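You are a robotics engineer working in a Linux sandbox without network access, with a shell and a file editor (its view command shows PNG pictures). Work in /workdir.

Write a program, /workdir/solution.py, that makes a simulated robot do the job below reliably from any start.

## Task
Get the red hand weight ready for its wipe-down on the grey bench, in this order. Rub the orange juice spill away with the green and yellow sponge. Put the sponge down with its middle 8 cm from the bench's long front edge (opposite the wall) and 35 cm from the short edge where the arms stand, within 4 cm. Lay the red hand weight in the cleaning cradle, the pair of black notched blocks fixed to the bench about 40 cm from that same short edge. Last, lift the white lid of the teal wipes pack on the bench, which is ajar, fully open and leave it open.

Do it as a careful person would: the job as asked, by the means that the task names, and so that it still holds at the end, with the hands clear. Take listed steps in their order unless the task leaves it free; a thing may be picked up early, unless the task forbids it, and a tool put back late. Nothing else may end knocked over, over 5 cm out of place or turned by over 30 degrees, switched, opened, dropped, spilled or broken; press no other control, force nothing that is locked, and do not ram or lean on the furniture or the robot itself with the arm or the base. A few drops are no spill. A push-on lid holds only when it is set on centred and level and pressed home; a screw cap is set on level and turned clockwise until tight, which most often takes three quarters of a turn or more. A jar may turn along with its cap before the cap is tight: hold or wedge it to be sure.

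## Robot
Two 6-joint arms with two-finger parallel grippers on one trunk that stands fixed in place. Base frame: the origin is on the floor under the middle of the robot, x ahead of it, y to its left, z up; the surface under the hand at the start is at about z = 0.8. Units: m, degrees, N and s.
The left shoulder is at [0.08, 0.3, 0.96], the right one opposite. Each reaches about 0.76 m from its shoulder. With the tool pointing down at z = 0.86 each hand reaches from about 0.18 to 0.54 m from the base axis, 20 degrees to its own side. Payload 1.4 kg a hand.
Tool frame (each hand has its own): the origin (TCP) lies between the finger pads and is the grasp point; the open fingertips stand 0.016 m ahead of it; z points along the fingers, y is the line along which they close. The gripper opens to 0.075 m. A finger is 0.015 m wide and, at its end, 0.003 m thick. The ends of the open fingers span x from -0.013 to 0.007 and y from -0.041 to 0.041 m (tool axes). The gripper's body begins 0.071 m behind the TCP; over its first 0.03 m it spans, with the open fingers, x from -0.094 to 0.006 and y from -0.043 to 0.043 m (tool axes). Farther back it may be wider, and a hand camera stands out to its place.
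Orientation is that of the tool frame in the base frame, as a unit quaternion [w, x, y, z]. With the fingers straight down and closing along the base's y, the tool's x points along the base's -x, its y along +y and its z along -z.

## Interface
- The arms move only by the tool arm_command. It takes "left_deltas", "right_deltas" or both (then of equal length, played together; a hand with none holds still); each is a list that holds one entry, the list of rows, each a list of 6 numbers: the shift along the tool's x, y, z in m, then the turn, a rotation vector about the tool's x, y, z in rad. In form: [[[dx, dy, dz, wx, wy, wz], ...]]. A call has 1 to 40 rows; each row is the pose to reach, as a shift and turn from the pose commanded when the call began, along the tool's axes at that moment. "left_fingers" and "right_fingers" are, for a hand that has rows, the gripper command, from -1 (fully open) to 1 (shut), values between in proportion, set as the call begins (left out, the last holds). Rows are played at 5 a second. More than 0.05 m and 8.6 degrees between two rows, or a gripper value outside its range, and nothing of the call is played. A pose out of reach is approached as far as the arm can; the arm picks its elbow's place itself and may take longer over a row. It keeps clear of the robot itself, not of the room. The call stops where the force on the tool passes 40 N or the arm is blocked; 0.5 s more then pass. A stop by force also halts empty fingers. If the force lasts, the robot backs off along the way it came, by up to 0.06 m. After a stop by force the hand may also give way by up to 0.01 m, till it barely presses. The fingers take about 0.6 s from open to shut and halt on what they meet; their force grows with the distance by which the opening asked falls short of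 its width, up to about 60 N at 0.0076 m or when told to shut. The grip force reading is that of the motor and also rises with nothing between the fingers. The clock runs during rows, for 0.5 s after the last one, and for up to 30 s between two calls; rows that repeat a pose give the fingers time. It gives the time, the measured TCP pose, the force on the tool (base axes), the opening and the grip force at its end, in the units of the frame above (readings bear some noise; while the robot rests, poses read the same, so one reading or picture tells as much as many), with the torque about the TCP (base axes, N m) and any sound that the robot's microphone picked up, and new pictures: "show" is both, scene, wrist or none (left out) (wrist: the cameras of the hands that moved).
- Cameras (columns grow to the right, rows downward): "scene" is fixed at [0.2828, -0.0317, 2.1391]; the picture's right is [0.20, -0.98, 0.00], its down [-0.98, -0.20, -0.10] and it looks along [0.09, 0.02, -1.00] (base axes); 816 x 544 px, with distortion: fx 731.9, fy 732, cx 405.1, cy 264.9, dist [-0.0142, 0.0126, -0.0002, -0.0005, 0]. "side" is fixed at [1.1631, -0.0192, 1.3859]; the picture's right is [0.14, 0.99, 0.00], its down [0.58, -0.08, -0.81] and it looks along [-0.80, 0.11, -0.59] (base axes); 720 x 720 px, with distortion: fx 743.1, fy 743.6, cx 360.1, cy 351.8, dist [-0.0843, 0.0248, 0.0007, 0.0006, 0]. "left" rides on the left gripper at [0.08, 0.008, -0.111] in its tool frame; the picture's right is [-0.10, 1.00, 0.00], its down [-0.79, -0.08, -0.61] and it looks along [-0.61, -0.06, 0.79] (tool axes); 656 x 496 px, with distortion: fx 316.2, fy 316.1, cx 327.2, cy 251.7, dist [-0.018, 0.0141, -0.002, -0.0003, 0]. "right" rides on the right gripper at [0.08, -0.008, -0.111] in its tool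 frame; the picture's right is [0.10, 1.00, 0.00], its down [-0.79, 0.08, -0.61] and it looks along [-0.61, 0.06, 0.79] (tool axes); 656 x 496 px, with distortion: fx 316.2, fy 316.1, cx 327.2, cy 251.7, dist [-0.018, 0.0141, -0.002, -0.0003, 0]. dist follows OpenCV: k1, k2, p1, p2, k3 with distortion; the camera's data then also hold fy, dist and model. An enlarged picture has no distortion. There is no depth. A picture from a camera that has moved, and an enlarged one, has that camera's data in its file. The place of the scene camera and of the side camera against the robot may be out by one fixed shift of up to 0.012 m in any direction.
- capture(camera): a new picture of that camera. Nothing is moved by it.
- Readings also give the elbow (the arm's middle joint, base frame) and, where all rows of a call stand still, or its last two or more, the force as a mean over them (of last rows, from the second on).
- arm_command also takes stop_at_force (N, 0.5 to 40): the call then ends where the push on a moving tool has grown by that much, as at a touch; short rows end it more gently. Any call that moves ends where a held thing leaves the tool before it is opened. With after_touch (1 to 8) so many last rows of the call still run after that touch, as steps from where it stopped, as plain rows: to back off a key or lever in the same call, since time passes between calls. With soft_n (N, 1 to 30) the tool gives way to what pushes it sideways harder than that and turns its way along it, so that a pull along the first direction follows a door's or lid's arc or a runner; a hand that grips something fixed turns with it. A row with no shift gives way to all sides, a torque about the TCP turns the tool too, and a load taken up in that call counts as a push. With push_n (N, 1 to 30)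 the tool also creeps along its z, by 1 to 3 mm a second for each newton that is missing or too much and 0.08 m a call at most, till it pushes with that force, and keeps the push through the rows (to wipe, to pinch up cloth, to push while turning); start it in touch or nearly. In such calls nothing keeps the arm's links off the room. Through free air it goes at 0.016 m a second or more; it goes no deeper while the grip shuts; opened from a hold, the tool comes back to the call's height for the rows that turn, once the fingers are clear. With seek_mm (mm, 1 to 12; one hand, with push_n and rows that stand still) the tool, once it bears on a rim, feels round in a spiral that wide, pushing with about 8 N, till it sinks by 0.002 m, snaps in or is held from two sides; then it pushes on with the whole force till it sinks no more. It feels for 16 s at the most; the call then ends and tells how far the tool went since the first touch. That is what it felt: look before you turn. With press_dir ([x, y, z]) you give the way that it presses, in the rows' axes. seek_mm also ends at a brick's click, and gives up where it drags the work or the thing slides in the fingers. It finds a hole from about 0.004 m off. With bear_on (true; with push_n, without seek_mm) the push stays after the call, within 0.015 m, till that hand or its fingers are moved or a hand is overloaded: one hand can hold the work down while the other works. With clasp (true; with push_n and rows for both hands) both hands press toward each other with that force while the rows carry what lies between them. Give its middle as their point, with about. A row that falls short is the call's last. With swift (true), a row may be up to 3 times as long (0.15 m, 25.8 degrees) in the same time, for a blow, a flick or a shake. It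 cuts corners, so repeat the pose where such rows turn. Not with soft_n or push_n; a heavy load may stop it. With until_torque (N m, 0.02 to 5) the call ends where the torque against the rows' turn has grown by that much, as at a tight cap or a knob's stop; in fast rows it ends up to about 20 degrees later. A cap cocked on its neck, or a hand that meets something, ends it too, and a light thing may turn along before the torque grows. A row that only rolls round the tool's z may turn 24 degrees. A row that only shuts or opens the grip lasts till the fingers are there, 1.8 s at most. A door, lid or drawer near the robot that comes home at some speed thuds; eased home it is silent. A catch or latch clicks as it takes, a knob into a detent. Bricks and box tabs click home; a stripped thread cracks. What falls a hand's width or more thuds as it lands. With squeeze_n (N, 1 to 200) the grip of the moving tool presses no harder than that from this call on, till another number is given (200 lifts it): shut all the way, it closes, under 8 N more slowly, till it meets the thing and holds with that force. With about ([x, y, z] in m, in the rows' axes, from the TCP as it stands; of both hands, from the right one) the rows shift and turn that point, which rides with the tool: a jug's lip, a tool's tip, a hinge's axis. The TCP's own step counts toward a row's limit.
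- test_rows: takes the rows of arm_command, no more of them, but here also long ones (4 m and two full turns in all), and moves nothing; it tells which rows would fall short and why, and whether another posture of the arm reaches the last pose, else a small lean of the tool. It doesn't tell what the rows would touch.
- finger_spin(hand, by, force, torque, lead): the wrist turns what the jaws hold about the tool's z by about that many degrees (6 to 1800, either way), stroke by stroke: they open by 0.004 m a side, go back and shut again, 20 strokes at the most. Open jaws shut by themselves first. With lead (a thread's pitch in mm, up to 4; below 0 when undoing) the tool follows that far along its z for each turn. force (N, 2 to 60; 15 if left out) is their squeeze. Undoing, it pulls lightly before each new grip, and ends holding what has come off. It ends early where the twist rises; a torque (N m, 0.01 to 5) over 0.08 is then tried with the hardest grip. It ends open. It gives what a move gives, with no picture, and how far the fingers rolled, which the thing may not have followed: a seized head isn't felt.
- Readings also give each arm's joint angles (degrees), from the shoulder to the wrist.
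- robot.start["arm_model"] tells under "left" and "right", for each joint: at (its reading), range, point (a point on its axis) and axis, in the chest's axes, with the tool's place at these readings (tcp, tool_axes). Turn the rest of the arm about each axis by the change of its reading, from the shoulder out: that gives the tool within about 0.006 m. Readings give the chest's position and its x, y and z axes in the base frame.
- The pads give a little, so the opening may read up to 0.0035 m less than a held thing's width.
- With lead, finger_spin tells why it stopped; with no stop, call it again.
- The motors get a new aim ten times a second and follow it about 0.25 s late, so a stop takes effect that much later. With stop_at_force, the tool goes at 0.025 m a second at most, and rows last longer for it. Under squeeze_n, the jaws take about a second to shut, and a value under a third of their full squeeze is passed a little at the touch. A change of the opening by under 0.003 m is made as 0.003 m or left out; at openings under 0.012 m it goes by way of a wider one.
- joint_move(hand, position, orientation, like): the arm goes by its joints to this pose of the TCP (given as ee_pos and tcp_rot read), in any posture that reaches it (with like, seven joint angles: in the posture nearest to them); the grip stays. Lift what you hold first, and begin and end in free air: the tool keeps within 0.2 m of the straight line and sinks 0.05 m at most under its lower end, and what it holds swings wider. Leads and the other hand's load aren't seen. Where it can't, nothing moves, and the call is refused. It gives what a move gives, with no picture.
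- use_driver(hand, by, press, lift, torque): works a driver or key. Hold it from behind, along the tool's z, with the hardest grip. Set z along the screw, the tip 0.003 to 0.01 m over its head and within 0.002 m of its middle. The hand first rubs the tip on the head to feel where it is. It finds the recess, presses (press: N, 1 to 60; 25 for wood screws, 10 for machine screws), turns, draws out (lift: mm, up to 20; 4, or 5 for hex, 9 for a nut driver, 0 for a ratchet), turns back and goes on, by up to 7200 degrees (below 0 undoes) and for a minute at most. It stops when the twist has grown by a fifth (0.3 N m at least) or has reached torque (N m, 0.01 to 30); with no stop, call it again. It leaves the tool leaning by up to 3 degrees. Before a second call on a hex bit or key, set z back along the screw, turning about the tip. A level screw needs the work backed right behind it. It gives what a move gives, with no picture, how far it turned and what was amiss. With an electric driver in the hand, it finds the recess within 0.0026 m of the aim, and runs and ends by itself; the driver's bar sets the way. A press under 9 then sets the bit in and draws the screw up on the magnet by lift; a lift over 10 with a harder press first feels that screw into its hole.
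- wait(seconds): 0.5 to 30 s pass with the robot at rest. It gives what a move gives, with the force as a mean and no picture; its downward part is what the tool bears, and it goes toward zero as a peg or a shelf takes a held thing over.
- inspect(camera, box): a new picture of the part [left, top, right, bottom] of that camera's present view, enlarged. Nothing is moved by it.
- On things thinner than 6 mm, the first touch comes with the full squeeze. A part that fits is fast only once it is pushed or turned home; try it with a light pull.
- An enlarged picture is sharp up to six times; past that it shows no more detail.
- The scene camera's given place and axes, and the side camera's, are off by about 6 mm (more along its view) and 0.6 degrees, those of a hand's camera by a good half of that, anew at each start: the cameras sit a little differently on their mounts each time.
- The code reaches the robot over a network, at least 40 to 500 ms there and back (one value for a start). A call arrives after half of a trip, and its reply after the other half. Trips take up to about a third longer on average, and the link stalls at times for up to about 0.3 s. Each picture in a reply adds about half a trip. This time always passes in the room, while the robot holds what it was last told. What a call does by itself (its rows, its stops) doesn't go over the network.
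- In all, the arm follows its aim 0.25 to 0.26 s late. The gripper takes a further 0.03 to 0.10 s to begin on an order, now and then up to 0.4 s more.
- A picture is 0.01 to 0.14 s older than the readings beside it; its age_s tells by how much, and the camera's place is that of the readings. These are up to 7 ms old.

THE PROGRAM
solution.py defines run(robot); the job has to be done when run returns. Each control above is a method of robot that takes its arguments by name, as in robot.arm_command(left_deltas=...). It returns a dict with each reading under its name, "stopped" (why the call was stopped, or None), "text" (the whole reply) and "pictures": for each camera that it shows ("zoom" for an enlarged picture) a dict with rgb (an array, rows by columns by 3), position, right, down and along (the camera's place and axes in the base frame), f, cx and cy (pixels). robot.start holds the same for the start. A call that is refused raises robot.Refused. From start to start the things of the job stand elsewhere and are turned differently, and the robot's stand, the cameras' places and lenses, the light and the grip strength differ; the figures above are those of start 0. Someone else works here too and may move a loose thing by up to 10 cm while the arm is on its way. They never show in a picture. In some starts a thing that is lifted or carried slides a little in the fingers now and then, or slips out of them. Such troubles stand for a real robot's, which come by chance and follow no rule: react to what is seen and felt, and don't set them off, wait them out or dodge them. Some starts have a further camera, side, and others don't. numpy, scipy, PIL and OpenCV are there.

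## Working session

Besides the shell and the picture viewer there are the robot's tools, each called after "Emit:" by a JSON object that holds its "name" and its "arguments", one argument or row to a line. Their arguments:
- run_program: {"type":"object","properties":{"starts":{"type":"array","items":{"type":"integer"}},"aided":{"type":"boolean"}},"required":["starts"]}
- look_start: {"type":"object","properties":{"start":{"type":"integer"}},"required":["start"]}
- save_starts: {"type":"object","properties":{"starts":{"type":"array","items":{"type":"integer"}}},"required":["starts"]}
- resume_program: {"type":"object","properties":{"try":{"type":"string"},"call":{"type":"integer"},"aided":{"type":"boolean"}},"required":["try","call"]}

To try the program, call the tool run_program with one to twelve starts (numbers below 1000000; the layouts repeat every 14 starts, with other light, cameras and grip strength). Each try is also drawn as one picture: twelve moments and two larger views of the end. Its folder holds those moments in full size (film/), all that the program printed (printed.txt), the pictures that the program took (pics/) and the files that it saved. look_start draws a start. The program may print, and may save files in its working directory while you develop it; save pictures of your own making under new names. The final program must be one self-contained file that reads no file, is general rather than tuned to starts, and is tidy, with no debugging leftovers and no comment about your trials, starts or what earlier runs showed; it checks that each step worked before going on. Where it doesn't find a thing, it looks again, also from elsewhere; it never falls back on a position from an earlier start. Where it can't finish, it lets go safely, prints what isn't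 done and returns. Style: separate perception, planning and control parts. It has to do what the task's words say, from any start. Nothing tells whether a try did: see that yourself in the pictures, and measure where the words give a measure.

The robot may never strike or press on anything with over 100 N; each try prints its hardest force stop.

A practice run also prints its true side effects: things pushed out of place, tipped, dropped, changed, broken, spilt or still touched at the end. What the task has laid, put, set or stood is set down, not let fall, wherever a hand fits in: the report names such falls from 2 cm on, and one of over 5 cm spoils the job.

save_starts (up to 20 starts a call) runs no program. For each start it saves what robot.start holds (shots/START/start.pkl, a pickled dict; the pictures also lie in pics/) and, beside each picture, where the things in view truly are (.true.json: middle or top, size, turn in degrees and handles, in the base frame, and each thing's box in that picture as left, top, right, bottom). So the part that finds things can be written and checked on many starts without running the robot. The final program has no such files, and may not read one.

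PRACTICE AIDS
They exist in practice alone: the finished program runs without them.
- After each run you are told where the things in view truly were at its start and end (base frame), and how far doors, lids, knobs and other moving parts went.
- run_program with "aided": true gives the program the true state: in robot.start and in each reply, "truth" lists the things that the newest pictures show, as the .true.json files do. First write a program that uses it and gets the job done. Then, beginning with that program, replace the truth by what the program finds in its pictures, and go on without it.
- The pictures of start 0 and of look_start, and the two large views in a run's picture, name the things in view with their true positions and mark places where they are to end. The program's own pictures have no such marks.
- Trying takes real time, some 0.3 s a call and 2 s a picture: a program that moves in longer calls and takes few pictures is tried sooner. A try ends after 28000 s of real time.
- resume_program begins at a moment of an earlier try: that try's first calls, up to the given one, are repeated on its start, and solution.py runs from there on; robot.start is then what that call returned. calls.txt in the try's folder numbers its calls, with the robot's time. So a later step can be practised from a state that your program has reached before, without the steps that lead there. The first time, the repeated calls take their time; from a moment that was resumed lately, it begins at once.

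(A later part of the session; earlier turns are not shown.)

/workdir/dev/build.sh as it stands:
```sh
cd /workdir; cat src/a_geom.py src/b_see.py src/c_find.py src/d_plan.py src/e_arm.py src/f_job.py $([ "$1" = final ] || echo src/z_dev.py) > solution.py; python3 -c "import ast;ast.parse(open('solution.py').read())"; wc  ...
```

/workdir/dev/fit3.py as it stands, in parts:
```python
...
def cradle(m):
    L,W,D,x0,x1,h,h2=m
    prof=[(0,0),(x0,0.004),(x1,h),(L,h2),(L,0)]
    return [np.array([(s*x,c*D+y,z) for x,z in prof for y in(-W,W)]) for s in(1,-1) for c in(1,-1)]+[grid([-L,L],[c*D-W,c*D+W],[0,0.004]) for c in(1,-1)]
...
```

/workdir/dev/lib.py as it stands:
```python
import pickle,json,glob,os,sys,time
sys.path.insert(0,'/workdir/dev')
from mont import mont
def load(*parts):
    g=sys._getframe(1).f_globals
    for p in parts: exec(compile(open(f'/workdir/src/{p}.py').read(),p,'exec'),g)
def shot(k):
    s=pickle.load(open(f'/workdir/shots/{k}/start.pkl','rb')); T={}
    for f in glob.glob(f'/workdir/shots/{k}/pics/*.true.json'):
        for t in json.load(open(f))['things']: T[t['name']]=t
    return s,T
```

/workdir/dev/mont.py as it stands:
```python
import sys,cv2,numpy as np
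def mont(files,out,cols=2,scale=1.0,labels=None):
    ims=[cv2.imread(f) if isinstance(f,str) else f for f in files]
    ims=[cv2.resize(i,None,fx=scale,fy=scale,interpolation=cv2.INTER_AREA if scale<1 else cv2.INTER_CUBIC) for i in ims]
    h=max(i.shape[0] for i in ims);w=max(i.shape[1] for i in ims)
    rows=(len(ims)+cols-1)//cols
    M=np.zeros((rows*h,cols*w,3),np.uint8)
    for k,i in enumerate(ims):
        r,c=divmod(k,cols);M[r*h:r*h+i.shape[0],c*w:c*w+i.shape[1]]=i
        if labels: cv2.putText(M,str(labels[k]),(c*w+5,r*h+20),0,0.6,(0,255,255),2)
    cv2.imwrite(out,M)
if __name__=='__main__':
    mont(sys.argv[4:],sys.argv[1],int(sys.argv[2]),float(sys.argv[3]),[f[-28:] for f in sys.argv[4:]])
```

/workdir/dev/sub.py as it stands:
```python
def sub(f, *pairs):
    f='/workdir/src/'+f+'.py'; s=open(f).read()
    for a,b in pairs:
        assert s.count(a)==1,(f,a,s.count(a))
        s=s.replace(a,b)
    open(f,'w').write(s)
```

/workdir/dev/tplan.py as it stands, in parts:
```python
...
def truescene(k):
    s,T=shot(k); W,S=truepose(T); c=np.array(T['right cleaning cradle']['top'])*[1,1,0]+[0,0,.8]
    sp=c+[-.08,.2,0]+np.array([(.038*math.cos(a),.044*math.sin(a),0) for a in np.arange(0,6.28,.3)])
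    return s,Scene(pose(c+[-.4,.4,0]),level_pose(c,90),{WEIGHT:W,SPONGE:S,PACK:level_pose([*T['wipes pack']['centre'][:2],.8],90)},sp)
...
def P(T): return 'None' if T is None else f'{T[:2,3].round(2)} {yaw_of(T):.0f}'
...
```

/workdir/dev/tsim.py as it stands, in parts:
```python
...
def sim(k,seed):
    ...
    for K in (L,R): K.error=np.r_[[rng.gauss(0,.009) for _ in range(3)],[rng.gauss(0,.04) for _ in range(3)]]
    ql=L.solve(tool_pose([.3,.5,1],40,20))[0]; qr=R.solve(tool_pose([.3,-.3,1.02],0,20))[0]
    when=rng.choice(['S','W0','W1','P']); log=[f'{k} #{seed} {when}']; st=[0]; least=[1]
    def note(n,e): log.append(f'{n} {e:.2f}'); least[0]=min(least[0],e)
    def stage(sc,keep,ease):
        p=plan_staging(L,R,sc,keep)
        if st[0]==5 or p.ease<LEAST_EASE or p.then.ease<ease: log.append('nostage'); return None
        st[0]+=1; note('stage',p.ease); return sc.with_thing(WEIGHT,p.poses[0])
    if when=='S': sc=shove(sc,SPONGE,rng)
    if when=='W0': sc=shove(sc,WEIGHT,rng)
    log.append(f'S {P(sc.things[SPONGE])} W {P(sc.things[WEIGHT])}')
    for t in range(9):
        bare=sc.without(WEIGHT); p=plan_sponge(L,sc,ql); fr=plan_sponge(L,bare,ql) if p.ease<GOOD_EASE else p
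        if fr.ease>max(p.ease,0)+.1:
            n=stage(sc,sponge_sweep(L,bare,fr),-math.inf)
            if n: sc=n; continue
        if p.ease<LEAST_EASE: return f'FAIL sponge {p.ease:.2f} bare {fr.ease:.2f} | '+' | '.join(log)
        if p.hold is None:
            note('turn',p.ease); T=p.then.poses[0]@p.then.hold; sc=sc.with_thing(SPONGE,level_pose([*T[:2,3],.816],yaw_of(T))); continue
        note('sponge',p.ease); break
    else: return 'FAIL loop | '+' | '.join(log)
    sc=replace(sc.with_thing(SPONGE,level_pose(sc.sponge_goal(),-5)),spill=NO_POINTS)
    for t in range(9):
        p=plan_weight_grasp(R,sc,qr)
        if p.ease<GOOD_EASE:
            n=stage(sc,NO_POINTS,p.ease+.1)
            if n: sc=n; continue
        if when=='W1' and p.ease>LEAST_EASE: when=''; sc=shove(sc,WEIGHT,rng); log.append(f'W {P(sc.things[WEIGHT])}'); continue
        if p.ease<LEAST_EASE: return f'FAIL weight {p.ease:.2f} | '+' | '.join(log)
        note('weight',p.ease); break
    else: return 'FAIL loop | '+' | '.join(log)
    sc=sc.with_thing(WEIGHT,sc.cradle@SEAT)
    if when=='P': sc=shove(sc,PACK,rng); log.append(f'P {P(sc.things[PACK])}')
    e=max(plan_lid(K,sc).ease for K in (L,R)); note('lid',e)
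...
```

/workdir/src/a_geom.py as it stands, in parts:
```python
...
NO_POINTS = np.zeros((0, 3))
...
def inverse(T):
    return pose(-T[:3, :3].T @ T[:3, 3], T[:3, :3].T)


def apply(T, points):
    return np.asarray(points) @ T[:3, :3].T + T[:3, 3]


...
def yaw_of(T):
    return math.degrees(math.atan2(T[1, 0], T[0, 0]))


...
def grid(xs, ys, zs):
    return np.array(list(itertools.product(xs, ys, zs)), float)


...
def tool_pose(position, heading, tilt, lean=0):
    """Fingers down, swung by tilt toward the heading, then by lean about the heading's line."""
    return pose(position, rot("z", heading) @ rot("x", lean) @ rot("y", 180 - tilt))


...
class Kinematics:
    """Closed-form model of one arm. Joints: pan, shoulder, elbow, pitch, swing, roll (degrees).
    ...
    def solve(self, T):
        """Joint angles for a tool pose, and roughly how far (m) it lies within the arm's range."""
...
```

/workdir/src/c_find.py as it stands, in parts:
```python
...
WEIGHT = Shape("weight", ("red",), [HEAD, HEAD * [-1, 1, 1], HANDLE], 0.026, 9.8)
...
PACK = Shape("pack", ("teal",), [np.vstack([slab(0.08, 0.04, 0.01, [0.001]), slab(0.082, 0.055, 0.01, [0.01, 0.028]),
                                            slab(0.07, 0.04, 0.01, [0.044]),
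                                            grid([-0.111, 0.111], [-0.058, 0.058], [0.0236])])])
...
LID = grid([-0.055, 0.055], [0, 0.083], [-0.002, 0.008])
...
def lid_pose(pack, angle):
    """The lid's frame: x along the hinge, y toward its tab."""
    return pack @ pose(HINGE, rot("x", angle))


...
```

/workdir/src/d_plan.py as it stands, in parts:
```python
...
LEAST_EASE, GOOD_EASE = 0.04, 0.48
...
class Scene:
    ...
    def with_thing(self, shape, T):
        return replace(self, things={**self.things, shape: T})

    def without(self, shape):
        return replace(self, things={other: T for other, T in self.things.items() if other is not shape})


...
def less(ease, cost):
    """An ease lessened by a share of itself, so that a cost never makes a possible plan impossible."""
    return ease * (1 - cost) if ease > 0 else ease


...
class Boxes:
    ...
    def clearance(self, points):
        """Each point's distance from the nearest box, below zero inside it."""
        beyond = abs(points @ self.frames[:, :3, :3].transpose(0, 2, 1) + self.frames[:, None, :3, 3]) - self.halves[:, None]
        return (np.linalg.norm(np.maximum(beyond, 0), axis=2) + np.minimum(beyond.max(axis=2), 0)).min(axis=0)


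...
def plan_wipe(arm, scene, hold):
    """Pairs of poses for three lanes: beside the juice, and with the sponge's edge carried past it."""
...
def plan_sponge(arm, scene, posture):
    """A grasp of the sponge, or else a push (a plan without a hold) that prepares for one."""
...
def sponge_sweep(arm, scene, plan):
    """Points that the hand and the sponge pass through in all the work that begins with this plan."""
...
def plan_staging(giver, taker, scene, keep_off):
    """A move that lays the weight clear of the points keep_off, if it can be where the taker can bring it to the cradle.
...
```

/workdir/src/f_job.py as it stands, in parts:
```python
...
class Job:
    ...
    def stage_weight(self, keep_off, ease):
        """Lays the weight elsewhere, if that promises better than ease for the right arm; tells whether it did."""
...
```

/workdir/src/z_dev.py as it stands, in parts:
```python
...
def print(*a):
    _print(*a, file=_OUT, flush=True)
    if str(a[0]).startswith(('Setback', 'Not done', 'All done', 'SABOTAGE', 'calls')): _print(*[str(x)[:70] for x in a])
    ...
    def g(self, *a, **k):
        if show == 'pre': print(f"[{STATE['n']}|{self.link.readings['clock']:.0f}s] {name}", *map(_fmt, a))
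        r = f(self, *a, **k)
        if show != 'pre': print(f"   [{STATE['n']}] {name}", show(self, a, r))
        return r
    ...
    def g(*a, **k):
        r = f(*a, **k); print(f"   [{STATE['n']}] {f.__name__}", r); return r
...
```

```bash
cd /workdir; for s in 1010 1062; do grep "look_for_spill\|wipe\|slide" runs/029_start$s/trace.txt | cut -c1-170; echo; done; for d in runs/02[1-9]*; do echo -n "$d $(grep -c 'wipe left' $d/trace.txt 2>/dev/null); "; done; cat dev/showcalls.py
```

```text
   [4] look_for_spill (array([0.075, 0.086]), array([0.639, 0.095]))
   [21] look_for_spill (array([0.075, 0.086]), array([0.639, 0.095]))
[40|63s] wipe left 4
   [42] slide p [0.637 0.178 0.827] F [5.1, -4.9, 3.8] w 0.0391 g 6.4 off [ 2.8 -9.   4.1] [-0.8 -0.6 -0.7]
   [43] slide p [0.644 0.179 0.827] F [3.1, -3.9, 4.3] w 0.0391 g 6.4 off [ 2.3 -6.5  4.3] [-0.8 -0.7 -0.4]
   [44] slide p [0.63  0.18  0.827] F [6.0, -4.4, 3.0] w 0.0391 g 6.7 off [ 2.3 -7.9  4.1] [-0.8 -0.7 -0.6]
   [46] look_for_spill (array([0.053, 0.019]), array([0.64 , 0.063]))
[46|90s] wipe left 6
   [48] slide p [0.632 0.11  0.825] F [9.3, -7.2, 4.4] w 0.0392 g 7.8 off [ 0.3 -6.8  1.7] [-0.8 -0.2 -0.6]
   [49] slide p [0.635 0.108 0.824] F [2.5, -5.0, 5.0] w 0.0392 g 6.6 off [-0.1 -8.   1.4] [-0.5 -0.2 -0.6]
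   [50] slide p [0.629 0.111 0.824] F [4.5, -6.0, 5.8] w 0.0392 g 6.9 off [-0.  -6.2  1.2] [-0.9 -0.4 -0.4]
   [52] look_for_spill (array([0.019, 0.012]), array([0.632, 0.059]))
[52|112s] wipe left 8
   [54] slide p [0.622 0.106 0.82 ] F [-3.1, -4.4, 5.7] w 0.0392 g 7.6 off [-2.  -2.6 -2.5] [-0.5  0.4 -0.6]
   [55] slide p [0.624 0.106 0.819] F [-0.9, -4.0, 7.8] w 0.0392 g 8.2 off [-3.  -2.1 -3.5] [-0.3  0.9 -0.5]
   [56] slide p [0.618 0.106 0.82 ] F [2.1, -6.6, 5.8] w 0.0394 g 7.7 off [-2.4 -3.3 -3.3] [-0.4  0.5 -0.5]
   [58] look_for_spill (array([0.019, 0.012]), array([0.631, 0.059]))
   [65] look_for_spill (array([0.019, 0.012]), array([0.631, 0.059]))
[79|166s] wipe left 4
   [81] slide p [0.623 0.103 0.82 ] F [3.8, -5.1, 3.7] w 0.0392 g 7.1 off [-1.  -5.5 -3.3] [-0.7  0.3 -0.8]
   [82] slide p [0.625 0.102 0.82 ] F [4.2, -5.4, 2.7] w 0.0392 g 6.9 off [-1.1 -5.7 -2.8] [-0.8  0.3 -0.7]
   [83] slide p [0.619 0.103 0.82 ] F [4.8, -6.0, 3.6] w 0.0392 g 7.2 off [-1.2 -5.9 -3.1] [-0.5  0.4 -0.6]
   [85] look_for_spill clean
   [92] look_for_spill clean
   [110] look_for_spill clean
   [126] look_for_spill clean

   [3] look_for_spill (array([0.074, 0.088]), array([0.653, 0.097]))
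   [9] look_for_spill (array([0.074, 0.088]), array([0.653, 0.097]))
[25|45s] wipe left 4
   [27] slide p [0.681 0.172 0.822] F [-10.2, -1.6, 4.3] w 0.038 g 7.8 off [-0.8 -2.8 -1.1] [-0.4 -0.1  0.3]
   [28] slide p [0.686 0.167 0.822] F [-11.9, -0.5, 4.2] w 0.038 g 7.4 off [-0.8 -4.3 -1.1] [-0.4 -0.1  0.3]
   [29] slide p [0.675 0.173 0.822] F [-8.9, -0.6, 4.4] w 0.038 g 7.8 off [-1.2 -4.5 -0.9] [-0.4  0.3 -0.1]
   [31] look_for_spill (array([0.024, 0.015]), array([0.644, 0.057]))
[31|71s] wipe left 6
   [33] slide p [0.652 0.103 0.82 ] F [-7.8, -1.1, 6.0] w 0.038 g 8.2 off [-2.8 -3.6 -3.1] [-0.2  0.6 -0.1]
   [34] slide p [0.653 0.102 0.82 ] F [-5.2, -1.8, 6.0] w 0.038 g 7.9 off [-3.9 -2.7 -3.4] [ 0.1  1.1 -0. ]
   [35] slide p [0.651 0.106 0.82 ] F [-12.6, -0.7, 6.1] w 0.038 g 7.7 off [-1.4 -2.8 -3.5] [-0.4  0.4  0.1]
   [37] look_for_spill (array([0.012, 0.01 ]), array([0.64 , 0.057]))
[37|90s] wipe left 8
   [39] slide p [0.655 0.101 0.817] F [-14.8, 0.2, 7.8] w 0.038 g 8.5 off [-4.7 -1.3 -5.9] [-0.1  1.2  0.3]
   [40] slide p [0.656 0.096 0.817] F [-11.0, -1.0, 7.2] w 0.038 g 8.4 off [-6.1 -3.6 -6.4] [-0.2  1.6  0.2]
   [41] slide p [0.655 0.102 0.817] F [-12.6, -1.7, 7.8] w 0.038 g 8.6 off [-3.1 -2.1 -6.3] [-0.   1.   0.3]
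   [43] look_for_spill clean
   [50] look_for_spill clean
   [76] look_for_spill clean
   [96] look_for_spill clean

runs/021_start14 ; runs/021_start15 ; runs/021_start16 ; runs/021_start17 ; runs/021_start18 ; runs/021_start19 ; runs/021_start20 ; runs/021_start21 ; runs/021_start22 ; runs/021_start23 ; runs/021_start24 ; runs/021_start25 ; runs/022_start26 2; runs/022_start27 2; runs/022_start28 2; runs/022_start30 2; runs/022_start33 2; runs/022_start36 2; runs/023_start40 ; runs/023_start41 ; runs/023_start42 ; runs/023_start43 ; runs/023_start44 ; runs/023_start45 ; runs/024_start43 0; runs/024_start45 1; runs/029_start1010 4; runs/029_start1016 1; runs/029_start1018 1; runs/029_start1019 1; runs/029_start1020 2; runs/029_start1062 3; runs/029_start1067 1; runs/029_start1070 1; runs/029_start1071 1; runs/029_start1073 1; runs/029_start43 1; runs/029_start45 1; from lib import *
load('a_geom')
class U(pickle.Unpickler):
    def find_class(self,m,n):
        try: return super().find_class(m,n)
        except Exception: return object
L=U(open(f'../runs/{sys.argv[1]}/log.pkl','rb')).load()
a,b=int(sys.argv[2]),int(sys.argv[3])
for e in L:
    if e['kind']=='arm_command' and a<=e['n']<=b:
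        side='left' if 'left_deltas' in e['args'] else 'right'; r=e['read']
        print(e['n'],side,'rows',len(e['args'][side+'_deltas'][0]),'fing',e['args'].get(side+'_fingers'),'t',r['clock'],'p',r[side+'_ee_pos'],'w',r[side+'_width'],'g',r[side+'_finger_force'],'F',r[side+'_wrist_force'],'|',r.get('stopped'))
        if len(sys.argv)>4: print(e['text'])
```

```bash
cd /workdir/dev; cat tplan.py lib.py; cat > /tmp/t1.py <<'E'
import sys; sys.path.insert(0,'/workdir/dev')
from tplan import *
for k in range(14):
    s,sc=truescene(k); L=Kinematics(s,'left')
    ql=L.solve(tool_pose([.3,.5,1],40,20))[0]
    sc=sc.without(WEIGHT)
    p=plan_sponge(L,sc,ql); g=p.then or p
    w=plan_wipe(L,sc,g.hold)
    ends=[(T@g.hold) for T in w.poses]
    fr=ends[1]; loc=apply(inverse(fr),sc.spill)
    print(k,round(p.ease,2),round(w.ease,2),'yaw',round(yaw_of(fr)),'spill low y in end frame',loc[:,1].min().round(3),'cradle',sc.cradle[:2,3].round(2))
E
OMP_NUM_THREADS=1 python3 /tmp/t1.py
```

```text
from lib import *
load('a_geom','b_see','c_find','d_plan')
from tfind import truepose
def truescene(k):
    s,T=shot(k); W,S=truepose(T); c=np.array(T['right cleaning cradle']['top'])*[1,1,0]+[0,0,.8]
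    sp=c+[-.08,.2,0]+np.array([(.038*math.cos(a),.044*math.sin(a),0) for a in np.arange(0,6.28,.3)])
    return s,Scene(pose(c+[-.4,.4,0]),level_pose(c,90),{WEIGHT:W,SPONGE:S,PACK:level_pose([*T['wipes pack']['centre'][:2],.8],90)},sp)
def desc(arm,p):
    if not len(p.poses): return 'none'
    T=p.poses[0]; return f'{p.ease:.2f} q{arm.reach(T)[0].round().astype(int)} tilt {math.degrees(math.acos(-T[2,2])):.0f}'+(' TURN' if p.then else '')
def P(T): return 'None' if T is None else f'{T[:2,3].round(2)} {yaw_of(T):.0f}'
def un(p): return (p.poses[0] if len(p.poses) else None,p.ease,p.then.ease)
def study(s,sc,name):
    L,R=Kinematics(s,'left'),Kinematics(s,'right'); t0=time.time()
    ql=L.solve(tool_pose([.3,.5,1],40,20))[0]; qr=R.solve(tool_pose([.3,-.3,1.02],0,20))[0]
    p=plan_sponge(L,sc,ql); o=f'{name} S {P(sc.things[SPONGE])} W {P(sc.things[WEIGHT])}: '+desc(L,p); e1=p.ease
    if p.ease<GOOD_EASE:
        bare=plan_sponge(L,sc.without(WEIGHT),ql); o+=f' bare {bare.ease:.2f}'
        if bare.ease>max(0,p.ease)+0.1:
            sw=sponge_sweep(L,sc.without(WEIGHT),bare); opts=[(g,*un(plan_staging(g,R,sc,sw))) for g in (L,R)]
            for g,t,a,b in opts: o+=f' | {"LR"[g is R]} {P(t)} {a:.2f} {b:.2f}'+('' if t is None else f' -> {plan_sponge(L,sc.with_thing(WEIGHT,t),ql).ease:.2f}')
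            g,t,a,b=max(opts,key=lambda x:min(x[2],GOOD_EASE)+np.clip(x[3],0,GOOD_EASE))
            if t is not None: sc=sc.with_thing(WEIGHT,t); e1=min(a,plan_sponge(L,sc,ql).ease)
    print(o,f'{time.time()-t0:.1f}s'); t0=time.time()
    sc=replace(sc.with_thing(SPONGE,level_pose(sc.sponge_goal(),-5)),spill=np.zeros((0,3))); puts=cradle_puts(R,sc)
    p=plan_weight_grasp(R,sc,qr,puts); o='      weight '+desc(R,p); e2=p.ease
    if p.ease>0:
        qs=[R.reach(T)[0] for T in p.poses]; o+=f' t{p.tilt} l{p.lean} put {qs[1].round()} sag '+str([round(1000*np.linalg.norm((R.forward(q+R.sag(q,9.8*UP))-R.forward(q))[:3,3])) for q in qs])
    if p.ease<GOOD_EASE:
        t,a,b=un(plan_staging(L,R,sc,np.zeros((0,3)))); o+=f' STAGE {P(t)} {a:.2f} {b:.2f}'; e2=max(e2,min(a,b))
    sc=sc.with_thing(WEIGHT,sc.cradle@SEAT)
    print(o,'regrasp',round(plan_weight_grasp(R,sc,qr,puts).ease,2),'lid',round(plan_lid(R,sc).ease,2),f'{time.time()-t0:.1f}s',flush=True)
    return e1,e2
if __name__=='__main__':
  for k in map(int,sys.argv[1:]) if sys.argv[1:] else range(14): study(*truescene(k),k)
import pickle,json,glob,os,sys,time
sys.path.insert(0,'/workdir/dev')
from mont import mont
def load(*parts):
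    g=sys._getframe(1).f_globals
    for p in parts: exec(compile(open(f'/workdir/src/{p}.py').read(),p,'exec'),g)
def shot(k):
    s=pickle.load(open(f'/workdir/shots/{k}/start.pkl','rb')); T={}
    for f in glob.glob(f'/workdir/shots/{k}/pics/*.true.json'):
        for t in json.load(open(f))['things']: T[t['name']]=t
    return s,T
0 0.78 0.98 yaw -4 spill low y in end frame 0.001 cradle [ 0.68 -0.06]
1 0.9 0.98 yaw -5 spill low y in end frame 0.001 cradle [ 0.68 -0.06]
2 0.85 0.98 yaw -8 spill low y in end frame 0.001 cradle [ 0.73 -0.11]
3 0.89 0.98 yaw -9 spill low y in end frame 0.001 cradle [ 0.68 -0.11]
4 0.88 0.98 yaw -9 spill low y in end frame 0.001 cradle [ 0.68 -0.11]
5 0.69 0.9 yaw -39 spill low y in end frame 0.001 cradle [ 0.73 -0.06]
6 0.62 0.98 yaw -8 spill low y in end frame 0.001 cradle [ 0.73 -0.11]
7 0.64 0.8 yaw -21 spill low y in end frame -0.009 cradle [ 0.68 -0.11]
8 0.81 0.95 yaw -12 spill low y in end frame 0.001 cradle [ 0.73 -0.16]
9 0.54 0.8 yaw -26 spill low y in end frame -0.009 cradle [ 0.68 -0.16]
10 0.57 0.89 yaw -39 spill low y in end frame 0.001 cradle [ 0.73 -0.06]
11 0.62 0.87 yaw -3 spill low y in end frame 0.001 cradle [ 0.73 -0.06]
12 0.85 0.98 yaw -8 spill low y in end frame 0.001 cradle [ 0.73 -0.11]
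13 0.86 0.98 yaw -38 spill low y in end frame 0.001 cradle [ 0.68 -0.16]
```

```bash
cd /workdir; for d in runs/029*; do echo $d; grep "wipe left\|slide\|look_for_spill (" $d/trace.txt | sed 's/.*off/   off/; s/.*look_for_spill/   spill/' | tr -d '\n' | cut -c1-420; echo; done
```

```text
runs/029_start1010
   spill (array([0.075, 0.086]), array([0.639, 0.095]))   spill (array([0.075, 0.086]), array([0.639, 0.095]))[40|63s] wipe left 4   off [ 2.8 -9.   4.1] [-0.8 -0.6 -0.7]   off [ 2.3 -6.5  4.3] [-0.8 -0.7 -0.4]   off [ 2.3 -7.9  4.1] [-0.8 -0.7 -0.6]   spill (array([0.053, 0.019]), array([0.64 , 0.063]))[46|90s] wipe left 6   off [ 0.3 -6.8  1.7] [-0.8 -0.2 -0.6]   off [-0.1 -8.   1.4] [-0.5 -0.2 -0.6]   off [-0.  -6

runs/029_start1016
   spill (array([0.076, 0.089]), array([0.657, 0.047]))   spill (array([0.076, 0.089]), array([0.657, 0.047]))[35|64s] wipe left 4   off [ 0.3 -1.9  0.4] [-0.3 -0.1  0.1]   off [-0.3 -1.9  0.4] [-0.4  0.2 -0.1]   off [ 0.7 -2.4  0.1] [-0.4 -0.   0.3]

runs/029_start1018
   spill (array([0.078, 0.09 ]), array([0.646, 0.138]))   spill (array([0.078, 0.09 ]), array([0.646, 0.138]))   spill (array([0.078, 0.09 ]), array([0.646, 0.138]))[47|88s] wipe left 4   off [ 2.  -4.2  1.4] [-0.4 -0.1 -0.6]   off [ 1.4 -4.6  1.7] [-0.4 -0.1 -0.3]   off [ 2.2 -3.1  1. ] [-0.5 -0.4 -0.6]

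runs/029_start1019
   spill (array([0.075, 0.087]), array([0.639, 0.148]))   spill (array([0.075, 0.087]), array([0.639, 0.148]))   spill (array([0.075, 0.087]), array([0.639, 0.148]))[29|59s] wipe left 4   off [ 3.4 -0.1  0.1] [ 0.2 -0.5  0.1]   off [ 3.2 -0.1  0.2] [ 0.1 -0.8  0. ]   off [ 3.   0.9 -0.3] [ 0.2 -0.5  0.1]

runs/029_start1020
   spill (array([0.075, 0.087]), array([0.656, 0.082]))[17|29s] wipe left 4   off [-2.1 -3.   0.6] [-0.2  0.2 -0.3]   off [-1.4 -3.3  1. ] [-0.1  0.2 -0.3]   off [-2.  -3.6 -0. ] [-0.2  0.1 -0.4]   spill (array([0.023, 0.014]), array([0.643, 0.041]))[23|55s] wipe left 6   off [-4.  -3.1 -2.2] [ 0.1  0.7 -0.4]   off [-4.6 -2.2 -2.6] [-0.   0.9 -0.3]   off [-2.3 -2.7 -2.3] [-0.2  0.7 -0.2]

runs/029_start1062
   spill (array([0.074, 0.088]), array([0.653, 0.097]))   spill (array([0.074, 0.088]), array([0.653, 0.097]))[25|45s] wipe left 4   off [-0.8 -2.8 -1.1] [-0.4 -0.1  0.3]   off [-0.8 -4.3 -1.1] [-0.4 -0.1  0.3]   off [-1.2 -4.5 -0.9] [-0.4  0.3 -0.1]   spill (array([0.024, 0.015]), array([0.644, 0.057]))[31|71s] wipe left 6   off [-2.8 -3.6 -3.1] [-0.2  0.6 -0.1]   off [-3.9 -2.7 -3.4] [ 0.1  1.1 -0. ]   off [-1.4 -2

runs/029_start1067
   spill (array([0.078, 0.09 ]), array([0.612, 0.095]))[23|39s] wipe left 4   off [-3.2 -1.5 -4.4] [-0.2  0.9 -0.2]   off [-2.6 -1.8 -4.2] [ 0.   0.8 -0. ]   off [-3.2 -0.9 -4.9] [-0.2  0.9 -0.3]

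runs/029_start1070
   spill (array([0.077, 0.09 ]), array([0.639, 0.1  ]))   spill (array([0.077, 0.09 ]), array([0.639, 0.1  ]))[33|58s] wipe left 4   off [-0.5 -5.9  2.3] [-0.2 -0.3 -0.7]   off [-0.4 -5.2  2.2] [-0.4 -0.5 -0.6]   off [ 0.5 -4.9  1.9] [-0.5 -0.3 -0.4]

runs/029_start1071
   spill (array([0.074, 0.086]), array([0.591, 0.092]))[19|30s] wipe left 4   off [ 1.3 -1.4  0.4] [-0.4 -0.2 -0.2]   off [ 0.6 -1.4  0.3] [-0.4 -0.2 -0.1]   off [ 0.1 -2.3  0. ] [-0.4 -0.3 -0.3]

runs/029_start1073
   spill (array([0.076, 0.089]), array([0.624, 0.052]))   spill (array([0.076, 0.089]), array([0.624, 0.052]))   spill (array([0.076, 0.089]), array([0.624, 0.052]))[37|90s] wipe left 4   off [-3.6  4.2 -5.5] [0.3 0.9 0.3]   off [-2.9  4.8 -5.5] [0.5 0.8 0.1]   off [-3.2  2.8 -5.4] [0.6 0.9 0.2]

runs/029_start43
   spill (array([0.076, 0.088]), array([0.601, 0.138]))[17|29s] wipe left 4   off [ 2.1 -4.2 -1.7] [-0.4 -0.2 -0.3]   off [ 0.6 -2.4 -1.9] [-0.3 -0.1 -0.4]   off [ 0.  -3.1 -2.2] [-0.4 -0.2 -0.5]

runs/029_start45
   spill (array([0.075, 0.088]), array([0.604, 0.094]))[20|39s] wipe left 4   off [-1.9  1.1 -2.2] [-0.1  0.7  0.2]   off [-1.2 -0.4 -2. ] [0.1 0.8 0.1]   off [-1.5  0.6 -2.6] [0.2 0.8 0.3]
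```

```bash
cd /workdir/dev; python3 - <<'E'
from sub import sub
sub('d_plan',
("for turn, overlap in itertools.product(range(-60, 61, 12), (0.025, 0.015, 0.005)):","for turn, (overlap, cost) in itertools.product(range(-60, 61, 12), {0.042: 0, 0.025: 0.15, 0.015: 0.3, 0.005: 0.45}.items()):"),
("- 0.045 + 0.8 * overlap, 0.003)","- 0.045 + min(overlap, 0.02), 0.003)"),
("less(ease, 20 * (0.025 - overlap) + abs(turn) / 800)","less(ease, cost + abs(turn) / 800)"))
E
OMP_NUM_THREADS=1 python3 /tmp/t1.py
```

```text
0 0.72 0.97 yaw -40 spill low y in end frame 0.018 cradle [ 0.68 -0.06]
1 0.86 0.97 yaw -41 spill low y in end frame 0.018 cradle [ 0.68 -0.06]
2 0.85 0.98 yaw -32 spill low y in end frame 0.018 cradle [ 0.73 -0.11]
3 0.87 0.98 yaw -33 spill low y in end frame 0.018 cradle [ 0.68 -0.11]
4 0.87 0.98 yaw -33 spill low y in end frame 0.018 cradle [ 0.68 -0.11]
5 0.69 0.9 yaw -39 spill low y in end frame 0.018 cradle [ 0.73 -0.06]
6 0.62 0.98 yaw -32 spill low y in end frame 0.018 cradle [ 0.73 -0.11]
7 0.56 0.7 yaw -21 spill low y in end frame -0.009 cradle [ 0.68 -0.11]
8 0.69 0.81 yaw -36 spill low y in end frame 0.018 cradle [ 0.73 -0.16]
9 0.77 0.98 yaw -38 spill low y in end frame 0.018 cradle [ 0.68 -0.16]
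10 0.57 0.89 yaw -39 spill low y in end frame 0.018 cradle [ 0.73 -0.06]
11 0.6 0.89 yaw -39 spill low y in end frame 0.018 cradle [ 0.73 -0.06]
12 0.84 0.98 yaw -32 spill low y in end frame 0.018 cradle [ 0.73 -0.11]
13 0.86 0.98 yaw -38 spill low y in end frame 0.018 cradle [ 0.68 -0.16]
```

```bash
cd /workdir/dev; python3 - <<'E'
from sub import sub
sub('f_job',
('''    def stage_weight(self, keep_off, ease):
        """Lays the weight elsewhere, if that promises better than ease for the right arm; tells whether it did."""
        for arm in (self.left, self.right) if self.stagings < self.MOST_STAGINGS else ():
            plan = plan_staging(arm.model, self.right.model, self.scene, keep_off)
            if plan.ease > LEAST_EASE and plan.then.ease >= ease:
''','''    def stage_weight(self, ease, keep_off=NO_POINTS):
        """Lays the weight clear of the points keep_off, or else within better reach, if that beats going on at this ease."""
        for arm in (self.left, self.right) if self.stagings < self.MOST_STAGINGS else ():
            plan = plan_staging(arm.model, self.right.model, self.scene, keep_off)
            if plan.ease > max(ease + GAIN, LEAST_EASE) and (len(keep_off) or plan.then.ease >= ease + GAIN):
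'''),
("if freer.ease > max(plan.ease, 0) + 0.1 and self.stage_weight(sponge_sweep(arm.model, bare, freer), -math.inf):","if freer.ease > max(plan.ease, 0) + GAIN and self.stage_weight(plan.ease, sponge_sweep(arm.model, bare, freer)):"),
("self.stage_weight(NO_POINTS, ease + 0.1)","self.stage_weight(ease)"))
sub('d_plan',("LEAST_EASE, GOOD_EASE = 0.04, 0.48","LEAST_EASE, GOOD_EASE, GAIN = 0.04, 0.48, 0.1"),
("if min(move.ease, onward.ease) > GOOD_EASE + 0.1:","if min(move.ease, onward.ease) > GOOD_EASE + GAIN:"),
("return min(plan.ease, GOOD_EASE + 0.1) + np.clip(plan.then.ease, 0, GOOD_EASE + 0.1) / 2","return min(plan.ease, GOOD_EASE + GAIN) + np.clip(plan.then.ease, 0, GOOD_EASE + GAIN) / 2"))
E
python3 - <<'E'
s=open('/workdir/dev/tsim.py').read()
a=s.index("    def stage(sc,keep,ease):"); b=s.index("    if when=='S'")
s=s[:a]+'''    def stage(sc,keep,ease):
        for K in (L,R) if st[0]<5 else ():
            p=plan_staging(K,R,sc,keep)
            if p.ease>max(ease+GAIN,LEAST_EASE) and (len(keep) or p.then.ease>=ease+GAIN):
                st[0]+=1; note('stage'+'LR'[K is R]+f'({ease:.2f}) {P(p.poses[0])}',p.ease); return sc.with_thing(WEIGHT,p.poses[0])
        log.append('nostage'); return None
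'''+s[b:]
s=s.replace("sponge_sweep(L,bare,fr),-math.inf)","sponge_sweep(L,bare,fr),p.ease)").replace("NO_POINTS,p.ease+.1)","NO_POINTS,p.ease)")
open('/workdir/dev/tsim.py','w').write(s)
E
time OMP_NUM_THREADS=1 python3 tsim.py 0 140 > /tmp/sim_a.txt; cut -d' ' -f1 /tmp/sim_a.txt | sort | uniq -c; grep -v "^ok" /tmp/sim_a.txt | cut -c1-260
```

```text
      5 FAIL
      4 LOW
    131 ok
LOW | 12 #12 W0 | S [0.42 0.25] -71 W [0.47 0.08] 12 | nostage | sponge 0.23 | weight 0.62 | lid 1.00
LOW | 9 #37 W1 | S [0.39 0.16] 61 W [0.42 0.05] 180 | stageR(0.25) [ 0.57 -0.19] 72 0.83 | turn 0.77 | sponge 0.84 | W [ 0.54 -0.28] 72 | nostage | weight 0.15 | lid 1.00
FAIL sponge -3.47 bare -3.47 | 10 #52 S | S [0.74 0.28] -81 W [0.48 0.27] 103
FAIL sponge -5.05 bare -5.05 | 6 #62 S | S [0.75 0.22] -86 W [0.43 0.12] 126
FAIL sponge -3.79 bare -3.79 | 10 #66 S | S [0.73 0.27] -81 W [0.48 0.27] 103
FAIL sponge -4.86 bare -4.86 | 6 #76 S | S [0.74 0.19] -86 W [0.43 0.12] 126
LOW | 9 #79 W1 | S [0.39 0.16] 61 W [0.42 0.05] 180 | stageR(0.26) [ 0.57 -0.19] 72 0.83 | turn 0.78 | sponge 0.86 | W [ 0.54 -0.27] 72 | nostage | weight 0.06 | lid 1.00
FAIL sponge -3.62 bare -3.62 | 6 #118 S | S [0.74 0.21] -86 W [0.43 0.12] 126
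LOW | 8 #120 S | S [0.55 0.1 ] -7 W [0.38 0.1 ] 113 | stageR(-0.29) [ 0.66 -0.17] 12 0.20 | sponge 0.60 | nostage | weight 0.20 | lid 1.00
real	3m34.262s
user	7m0.045s
sys	0m0.619s
```

```bash
cd /workdir/dev; grep " P |" /tmp/sim_a.txt | sort -k3 -n | awk '!s[$3]++' | cut -c1-230; echo; grep stageR /tmp/sim_a.txt | cut -c1-230 | head -30
```

```text
ok | 0 #112 P | S [0.56 0.28] 73 W [0.44 0.16] -10 | sponge 0.62 | weight 0.77 | P [0.43 0.01] 90 | lid 1.00
ok | 1 #113 P | S [0.56 0.29] -34 W [0.35 0.18] -119 | sponge 0.76 | weight 0.73 | P [ 0.4 -0. ] 90 | lid 1.00
ok | 2 #2 P | S [0.64 0.24] -61 W [0.45 0.12] 92 | sponge 0.62 | weight 0.53 | P [ 0.42 -0.16] 90 | lid 1.00
ok | 3 #3 P | S [0.62 0.23] -9 W [0.38 0.14] 62 | sponge 0.63 | weight 0.84 | P [ 0.36 -0.04] 90 | lid 1.00
ok | 5 #117 P | S [0.6  0.29] -67 W [0.42 0.21] -18 | stageL(0.29) [0.38 0.17] 92 0.95 | sponge 0.58 | weight 0.61 | P [ 0.54 -0.02] 90 | lid 0.84
ok | 6 #6 P | S [0.67 0.24] -86 W [0.43 0.12] 126 | turn 0.62 | sponge 0.71 | weight 0.53 | P [ 0.54 -0.13] 90 | lid 0.84
ok | 7 #21 P | S [0.47 0.14] 61 W [0.36 0.15] -84 | sponge 0.56 | weight 0.74 | P [ 0.51 -0.06] 90 | lid 0.84
ok | 8 #134 P | S [0.57 0.16] -7 W [0.38 0.1 ] 113 | stageL(0.12) [0.38 0.05] 84 0.95 | sponge 0.68 | weight 0.73 | P [ 0.52 -0.16] 90 | lid 1.00
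ok | 9 #121 P | S [0.39 0.16] 61 W [0.42 0.05] 180 | stageR(0.25) [ 0.57 -0.19] 72 0.84 | turn 0.78 | sponge 0.86 | weight 0.82 | P [ 0.44 -0.18] 90 | lid 1.00
ok | 10 #108 P | S [0.68 0.26] -81 W [0.48 0.27] 103 | stageL(0.14) [0.38 0.17] 92 0.93 | turn 0.69 | sponge 0.75 | weight 0.61 | P [ 0.53 -0.01] 90 | lid 0.84
ok | 11 #137 P | S [0.52 0.12] -5 W [0.44 0.27] -78 | stageL(0.28) [0.42 0.23] 92 0.94 | sponge 0.57 | stageL(0.40) [0.42 0.15] 51 0.83 | weight 0.65 | P [ 0.42 -0.05] 90 | lid 1.00
ok | 12 #124 P | S [0.42 0.25] -71 W [0.41 0.09] 12 | nostage | sponge 0.33 | weight 0.70 | P [ 0.53 -0.09] 90 | lid 1.00
ok | 13 #111 P | S [0.62 0.16] -68 W [0.38 0.14] -71 | sponge 0.71 | weight 0.72 | P [ 0.42 -0.21] 90 | lid 0.90

ok | 9 #23 S | S [0.34 0.16] 61 W [0.42 0.05] 180 | stageR(0.39) [ 0.57 -0.19] 72 0.83 | turn 0.78 | sponge 0.85 | weight 0.74 | lid 1.00
ok | 7 #35 S | S [0.44 0.17] 61 W [0.36 0.15] -84 | stageR(0.21) [0.33 0.16] 96 0.32 | sponge 0.60 | weight 0.77 | lid 1.00
LOW | 9 #37 W1 | S [0.39 0.16] 61 W [0.42 0.05] 180 | stageR(0.25) [ 0.57 -0.19] 72 0.83 | turn 0.77 | sponge 0.84 | W [ 0.54 -0.28] 72 | nostage | weight 0.15 | lid 1.00
ok | 12 #40 W0 | S [0.42 0.25] -71 W [0.45 0.1 ] 12 | stageR(0.18) [ 0.66 -0.12] -1 0.48 | sponge 0.84 | nostage | weight 0.39 | lid 1.00
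ok | 9 #65 P | S [0.39 0.16] 61 W [0.42 0.05] 180 | stageR(0.20) [ 0.57 -0.19] 72 0.83 | turn 0.77 | sponge 0.84 | weight 0.76 | P [ 0.4  -0.17] 90 | lid 0.90
LOW | 9 #79 W1 | S [0.39 0.16] 61 W [0.42 0.05] 180 | stageR(0.26) [ 0.57 -0.19] 72 0.83 | turn 0.78 | sponge 0.86 | W [ 0.54 -0.27] 72 | nostage | weight 0.06 | lid 1.00
ok | 9 #107 W1 | S [0.39 0.16] 61 W [0.42 0.05] 180 | stageR(0.25) [ 0.57 -0.19] 72 0.89 | turn 0.77 | sponge 0.84 | W [ 0.54 -0.26] 72 | nostage | weight 0.29 | lid 1.00
LOW | 8 #120 S | S [0.55 0.1 ] -7 W [0.38 0.1 ] 113 | stageR(-0.29) [ 0.66 -0.17] 12 0.20 | sponge 0.60 | nostage | weight 0.20 | lid 1.00
ok | 9 #121 P | S [0.39 0.16] 61 W [0.42 0.05] 180 | stageR(0.25) [ 0.57 -0.19] 72 0.84 | turn 0.78 | sponge 0.86 | weight 0.82 | P [ 0.44 -0.18] 90 | lid 1.00
ok | 9 #135 W1 | S [0.39 0.16] 61 W [0.42 0.05] 180 | stageR(0.25) [ 0.57 -0.19] 72 0.83 | sponge 0.49 | W [ 0.55 -0.23] 72 | weight 0.60 | lid 1.00
```

View /workdir/runs/029_start1016/film.png

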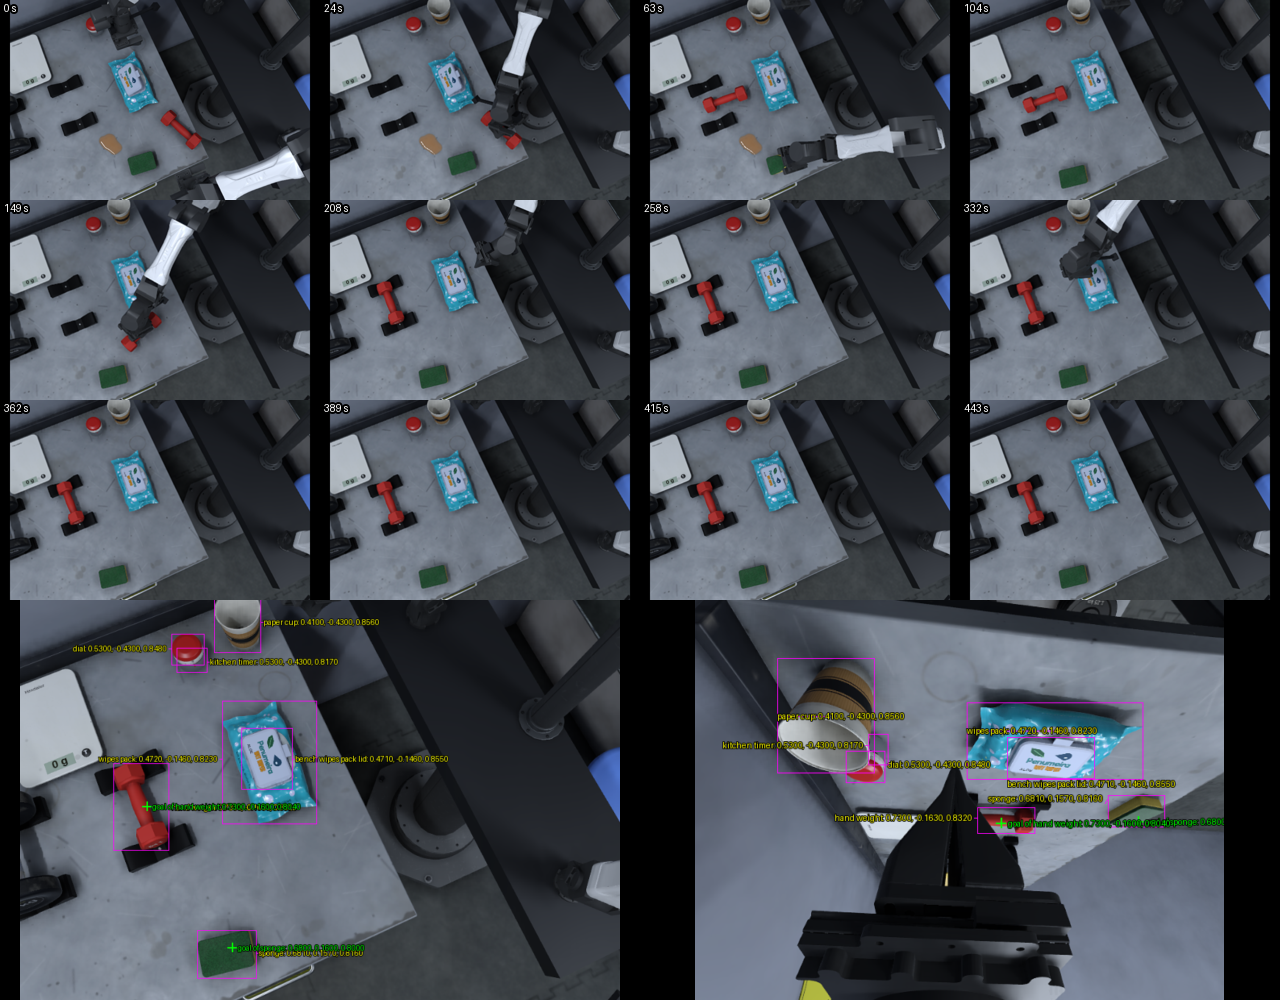

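```bash
cd /workdir/dev; python3 - <<'E'
from sub import sub
sub('d_plan',
('''    """What stands on the bench. The parts of the bench beyond the job count as cluttered."""''','''    """What stands on the bench. The parts beyond the job count as cluttered, and the lid, which a touch shuts, as larger."""'''),
("parts.append((lid_pose(scene.things[PACK], scene.lid), LID))","parts.append((lid_pose(scene.things[PACK], scene.lid), grid([-0.065, 0.065], [-0.01, 0.09], [0, 0.02])))"),
('''    spots = itertools.product(middles,''','''    keep_off = np.vstack([keep_off, apply(scene.cradle, grid([-0.04, 0, 0.04], [-0.06, 0, 0.06], [WEIGHT.rest]))])
    spots = itertools.product(middles,'''),
(".clearance(keep_off).min(initial=1) > 0.012",".clearance(keep_off).min() > 0.012"))
E
time OMP_NUM_THREADS=1 python3 tsim.py 0 140 > /tmp/sim_b.txt; cut -d' ' -f1 /tmp/sim_b.txt | sort | uniq -c; grep -v "^ok" /tmp/sim_b.txt | cut -c1-260;  grep " P |" /tmp/sim_b.txt | sort -k3 -n | awk '!s[$3]++' | cut -c1-230
```

```text
      6 FAIL
      7 LOW
    127 ok
LOW | 12 #12 W0 | S [0.42 0.25] -71 W [0.47 0.08] 12 | nostage | sponge 0.23 | weight 0.62 | lid 1.00
LOW | 9 #37 W1 | S [0.39 0.16] 61 W [0.42 0.05] 180 | nostage | sponge 0.25 | W [0.38 0.07] 180 | weight 0.78 | lid 1.00
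LOW | 12 #40 W0 | S [0.42 0.25] -71 W [0.45 0.1 ] 12 | nostage | sponge 0.18 | weight 0.73 | lid 1.00
FAIL sponge -3.47 bare -3.47 | 10 #52 S | S [0.74 0.28] -81 W [0.48 0.27] 103
FAIL sponge -5.05 bare -5.05 | 6 #62 S | S [0.75 0.22] -86 W [0.43 0.12] 126
LOW | 9 #65 P | S [0.39 0.16] 61 W [0.42 0.05] 180 | nostage | sponge 0.20 | weight 0.78 | P [ 0.4  -0.17] 90 | lid 0.90
FAIL sponge -3.79 bare -3.79 | 10 #66 S | S [0.73 0.27] -81 W [0.48 0.27] 103
FAIL sponge -4.86 bare -4.86 | 6 #76 S | S [0.74 0.19] -86 W [0.43 0.12] 126
LOW | 9 #107 W1 | S [0.39 0.16] 61 W [0.42 0.05] 180 | nostage | sponge 0.25 | W [0.46 0.02] 180 | weight 0.84 | lid 1.00
FAIL sponge -3.62 bare -3.62 | 6 #118 S | S [0.74 0.21] -86 W [0.43 0.12] 126
FAIL sponge -0.29 bare 0.60 | 8 #120 S | S [0.55 0.1 ] -7 W [0.38 0.1 ] 113 | nostage
LOW | 9 #121 P | S [0.39 0.16] 61 W [0.42 0.05] 180 | nostage | sponge 0.25 | weight 0.82 | P [ 0.44 -0.18] 90 | lid 1.00
LOW | 9 #135 W1 | S [0.39 0.16] 61 W [0.42 0.05] 180 | nostage | sponge 0.25 | W [0.41 0.1 ] 180 | weight 0.78 | lid 1.00
ok | 0 #112 P | S [0.56 0.28] 73 W [0.44 0.16] -10 | sponge 0.62 | weight 0.77 | P [0.43 0.01] 90 | lid 1.00
ok | 1 #113 P | S [0.56 0.29] -34 W [0.35 0.18] -119 | sponge 0.76 | weight 0.73 | P [ 0.4 -0. ] 90 | lid 1.00
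ok | 2 #2 P | S [0.64 0.24] -61 W [0.45 0.12] 92 | sponge 0.62 | stageL(0.40) [0.4 0.1] 68 0.94 | weight 0.65 | P [ 0.42 -0.16] 90 | lid 1.00
ok | 3 #3 P | S [0.62 0.23] -9 W [0.38 0.14] 62 | sponge 0.63 | weight 0.84 | P [ 0.36 -0.04] 90 | lid 1.00
ok | 5 #117 P | S [0.6  0.29] -67 W [0.42 0.21] -18 | stageL(0.29) [0.38 0.17] 92 0.95 | sponge 0.58 | weight 0.61 | P [ 0.54 -0.02] 90 | lid 0.84
ok | 6 #6 P | S [0.67 0.24] -86 W [0.43 0.12] 126 | turn 0.62 | sponge 0.71 | stageL(0.40) [0.4 0.1] 68 0.94 | weight 0.63 | P [ 0.54 -0.13] 90 | lid 0.84
ok | 7 #21 P | S [0.47 0.14] 61 W [0.36 0.15] -84 | sponge 0.56 | weight 0.74 | P [ 0.51 -0.06] 90 | lid 0.84
ok | 8 #134 P | S [0.57 0.16] -7 W [0.38 0.1 ] 113 | stageL(0.12) [0.38 0.05] 84 0.95 | sponge 0.68 | weight 0.73 | P [ 0.52 -0.16] 90 | lid 1.00
LOW | 9 #121 P | S [0.39 0.16] 61 W [0.42 0.05] 180 | nostage | sponge 0.25 | weight 0.82 | P [ 0.44 -0.18] 90 | lid 1.00
ok | 10 #108 P | S [0.68 0.26] -81 W [0.48 0.27] 103 | stageL(0.14) [0.38 0.17] 92 0.93 | turn 0.69 | sponge 0.75 | weight 0.61 | P [ 0.53 -0.01] 90 | lid 0.84
ok | 11 #137 P | S [0.52 0.12] -5 W [0.44 0.27] -78 | stageL(0.28) [0.42 0.23] 92 0.94 | sponge 0.57 | stageL(0.40) [0.42 0.15] 51 0.83 | weight 0.65 | P [ 0.42 -0.05] 90 | lid 1.00
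ok | 12 #124 P | S [0.42 0.25] -71 W [0.41 0.09] 12 | nostage | sponge 0.33 | weight 0.70 | P [ 0.53 -0.09] 90 | lid 1.00
ok | 13 #111 P | S [0.62 0.16] -68 W [0.38 0.14] -71 | sponge 0.71 | weight 0.72 | P [ 0.42 -0.21] 90 | lid 0.90
real	2m23.016s
user	4m40.386s
sys	0m0.580s
```

```bash
cd /workdir; sh dev/build.sh
```

```text
1587 solution.py
```

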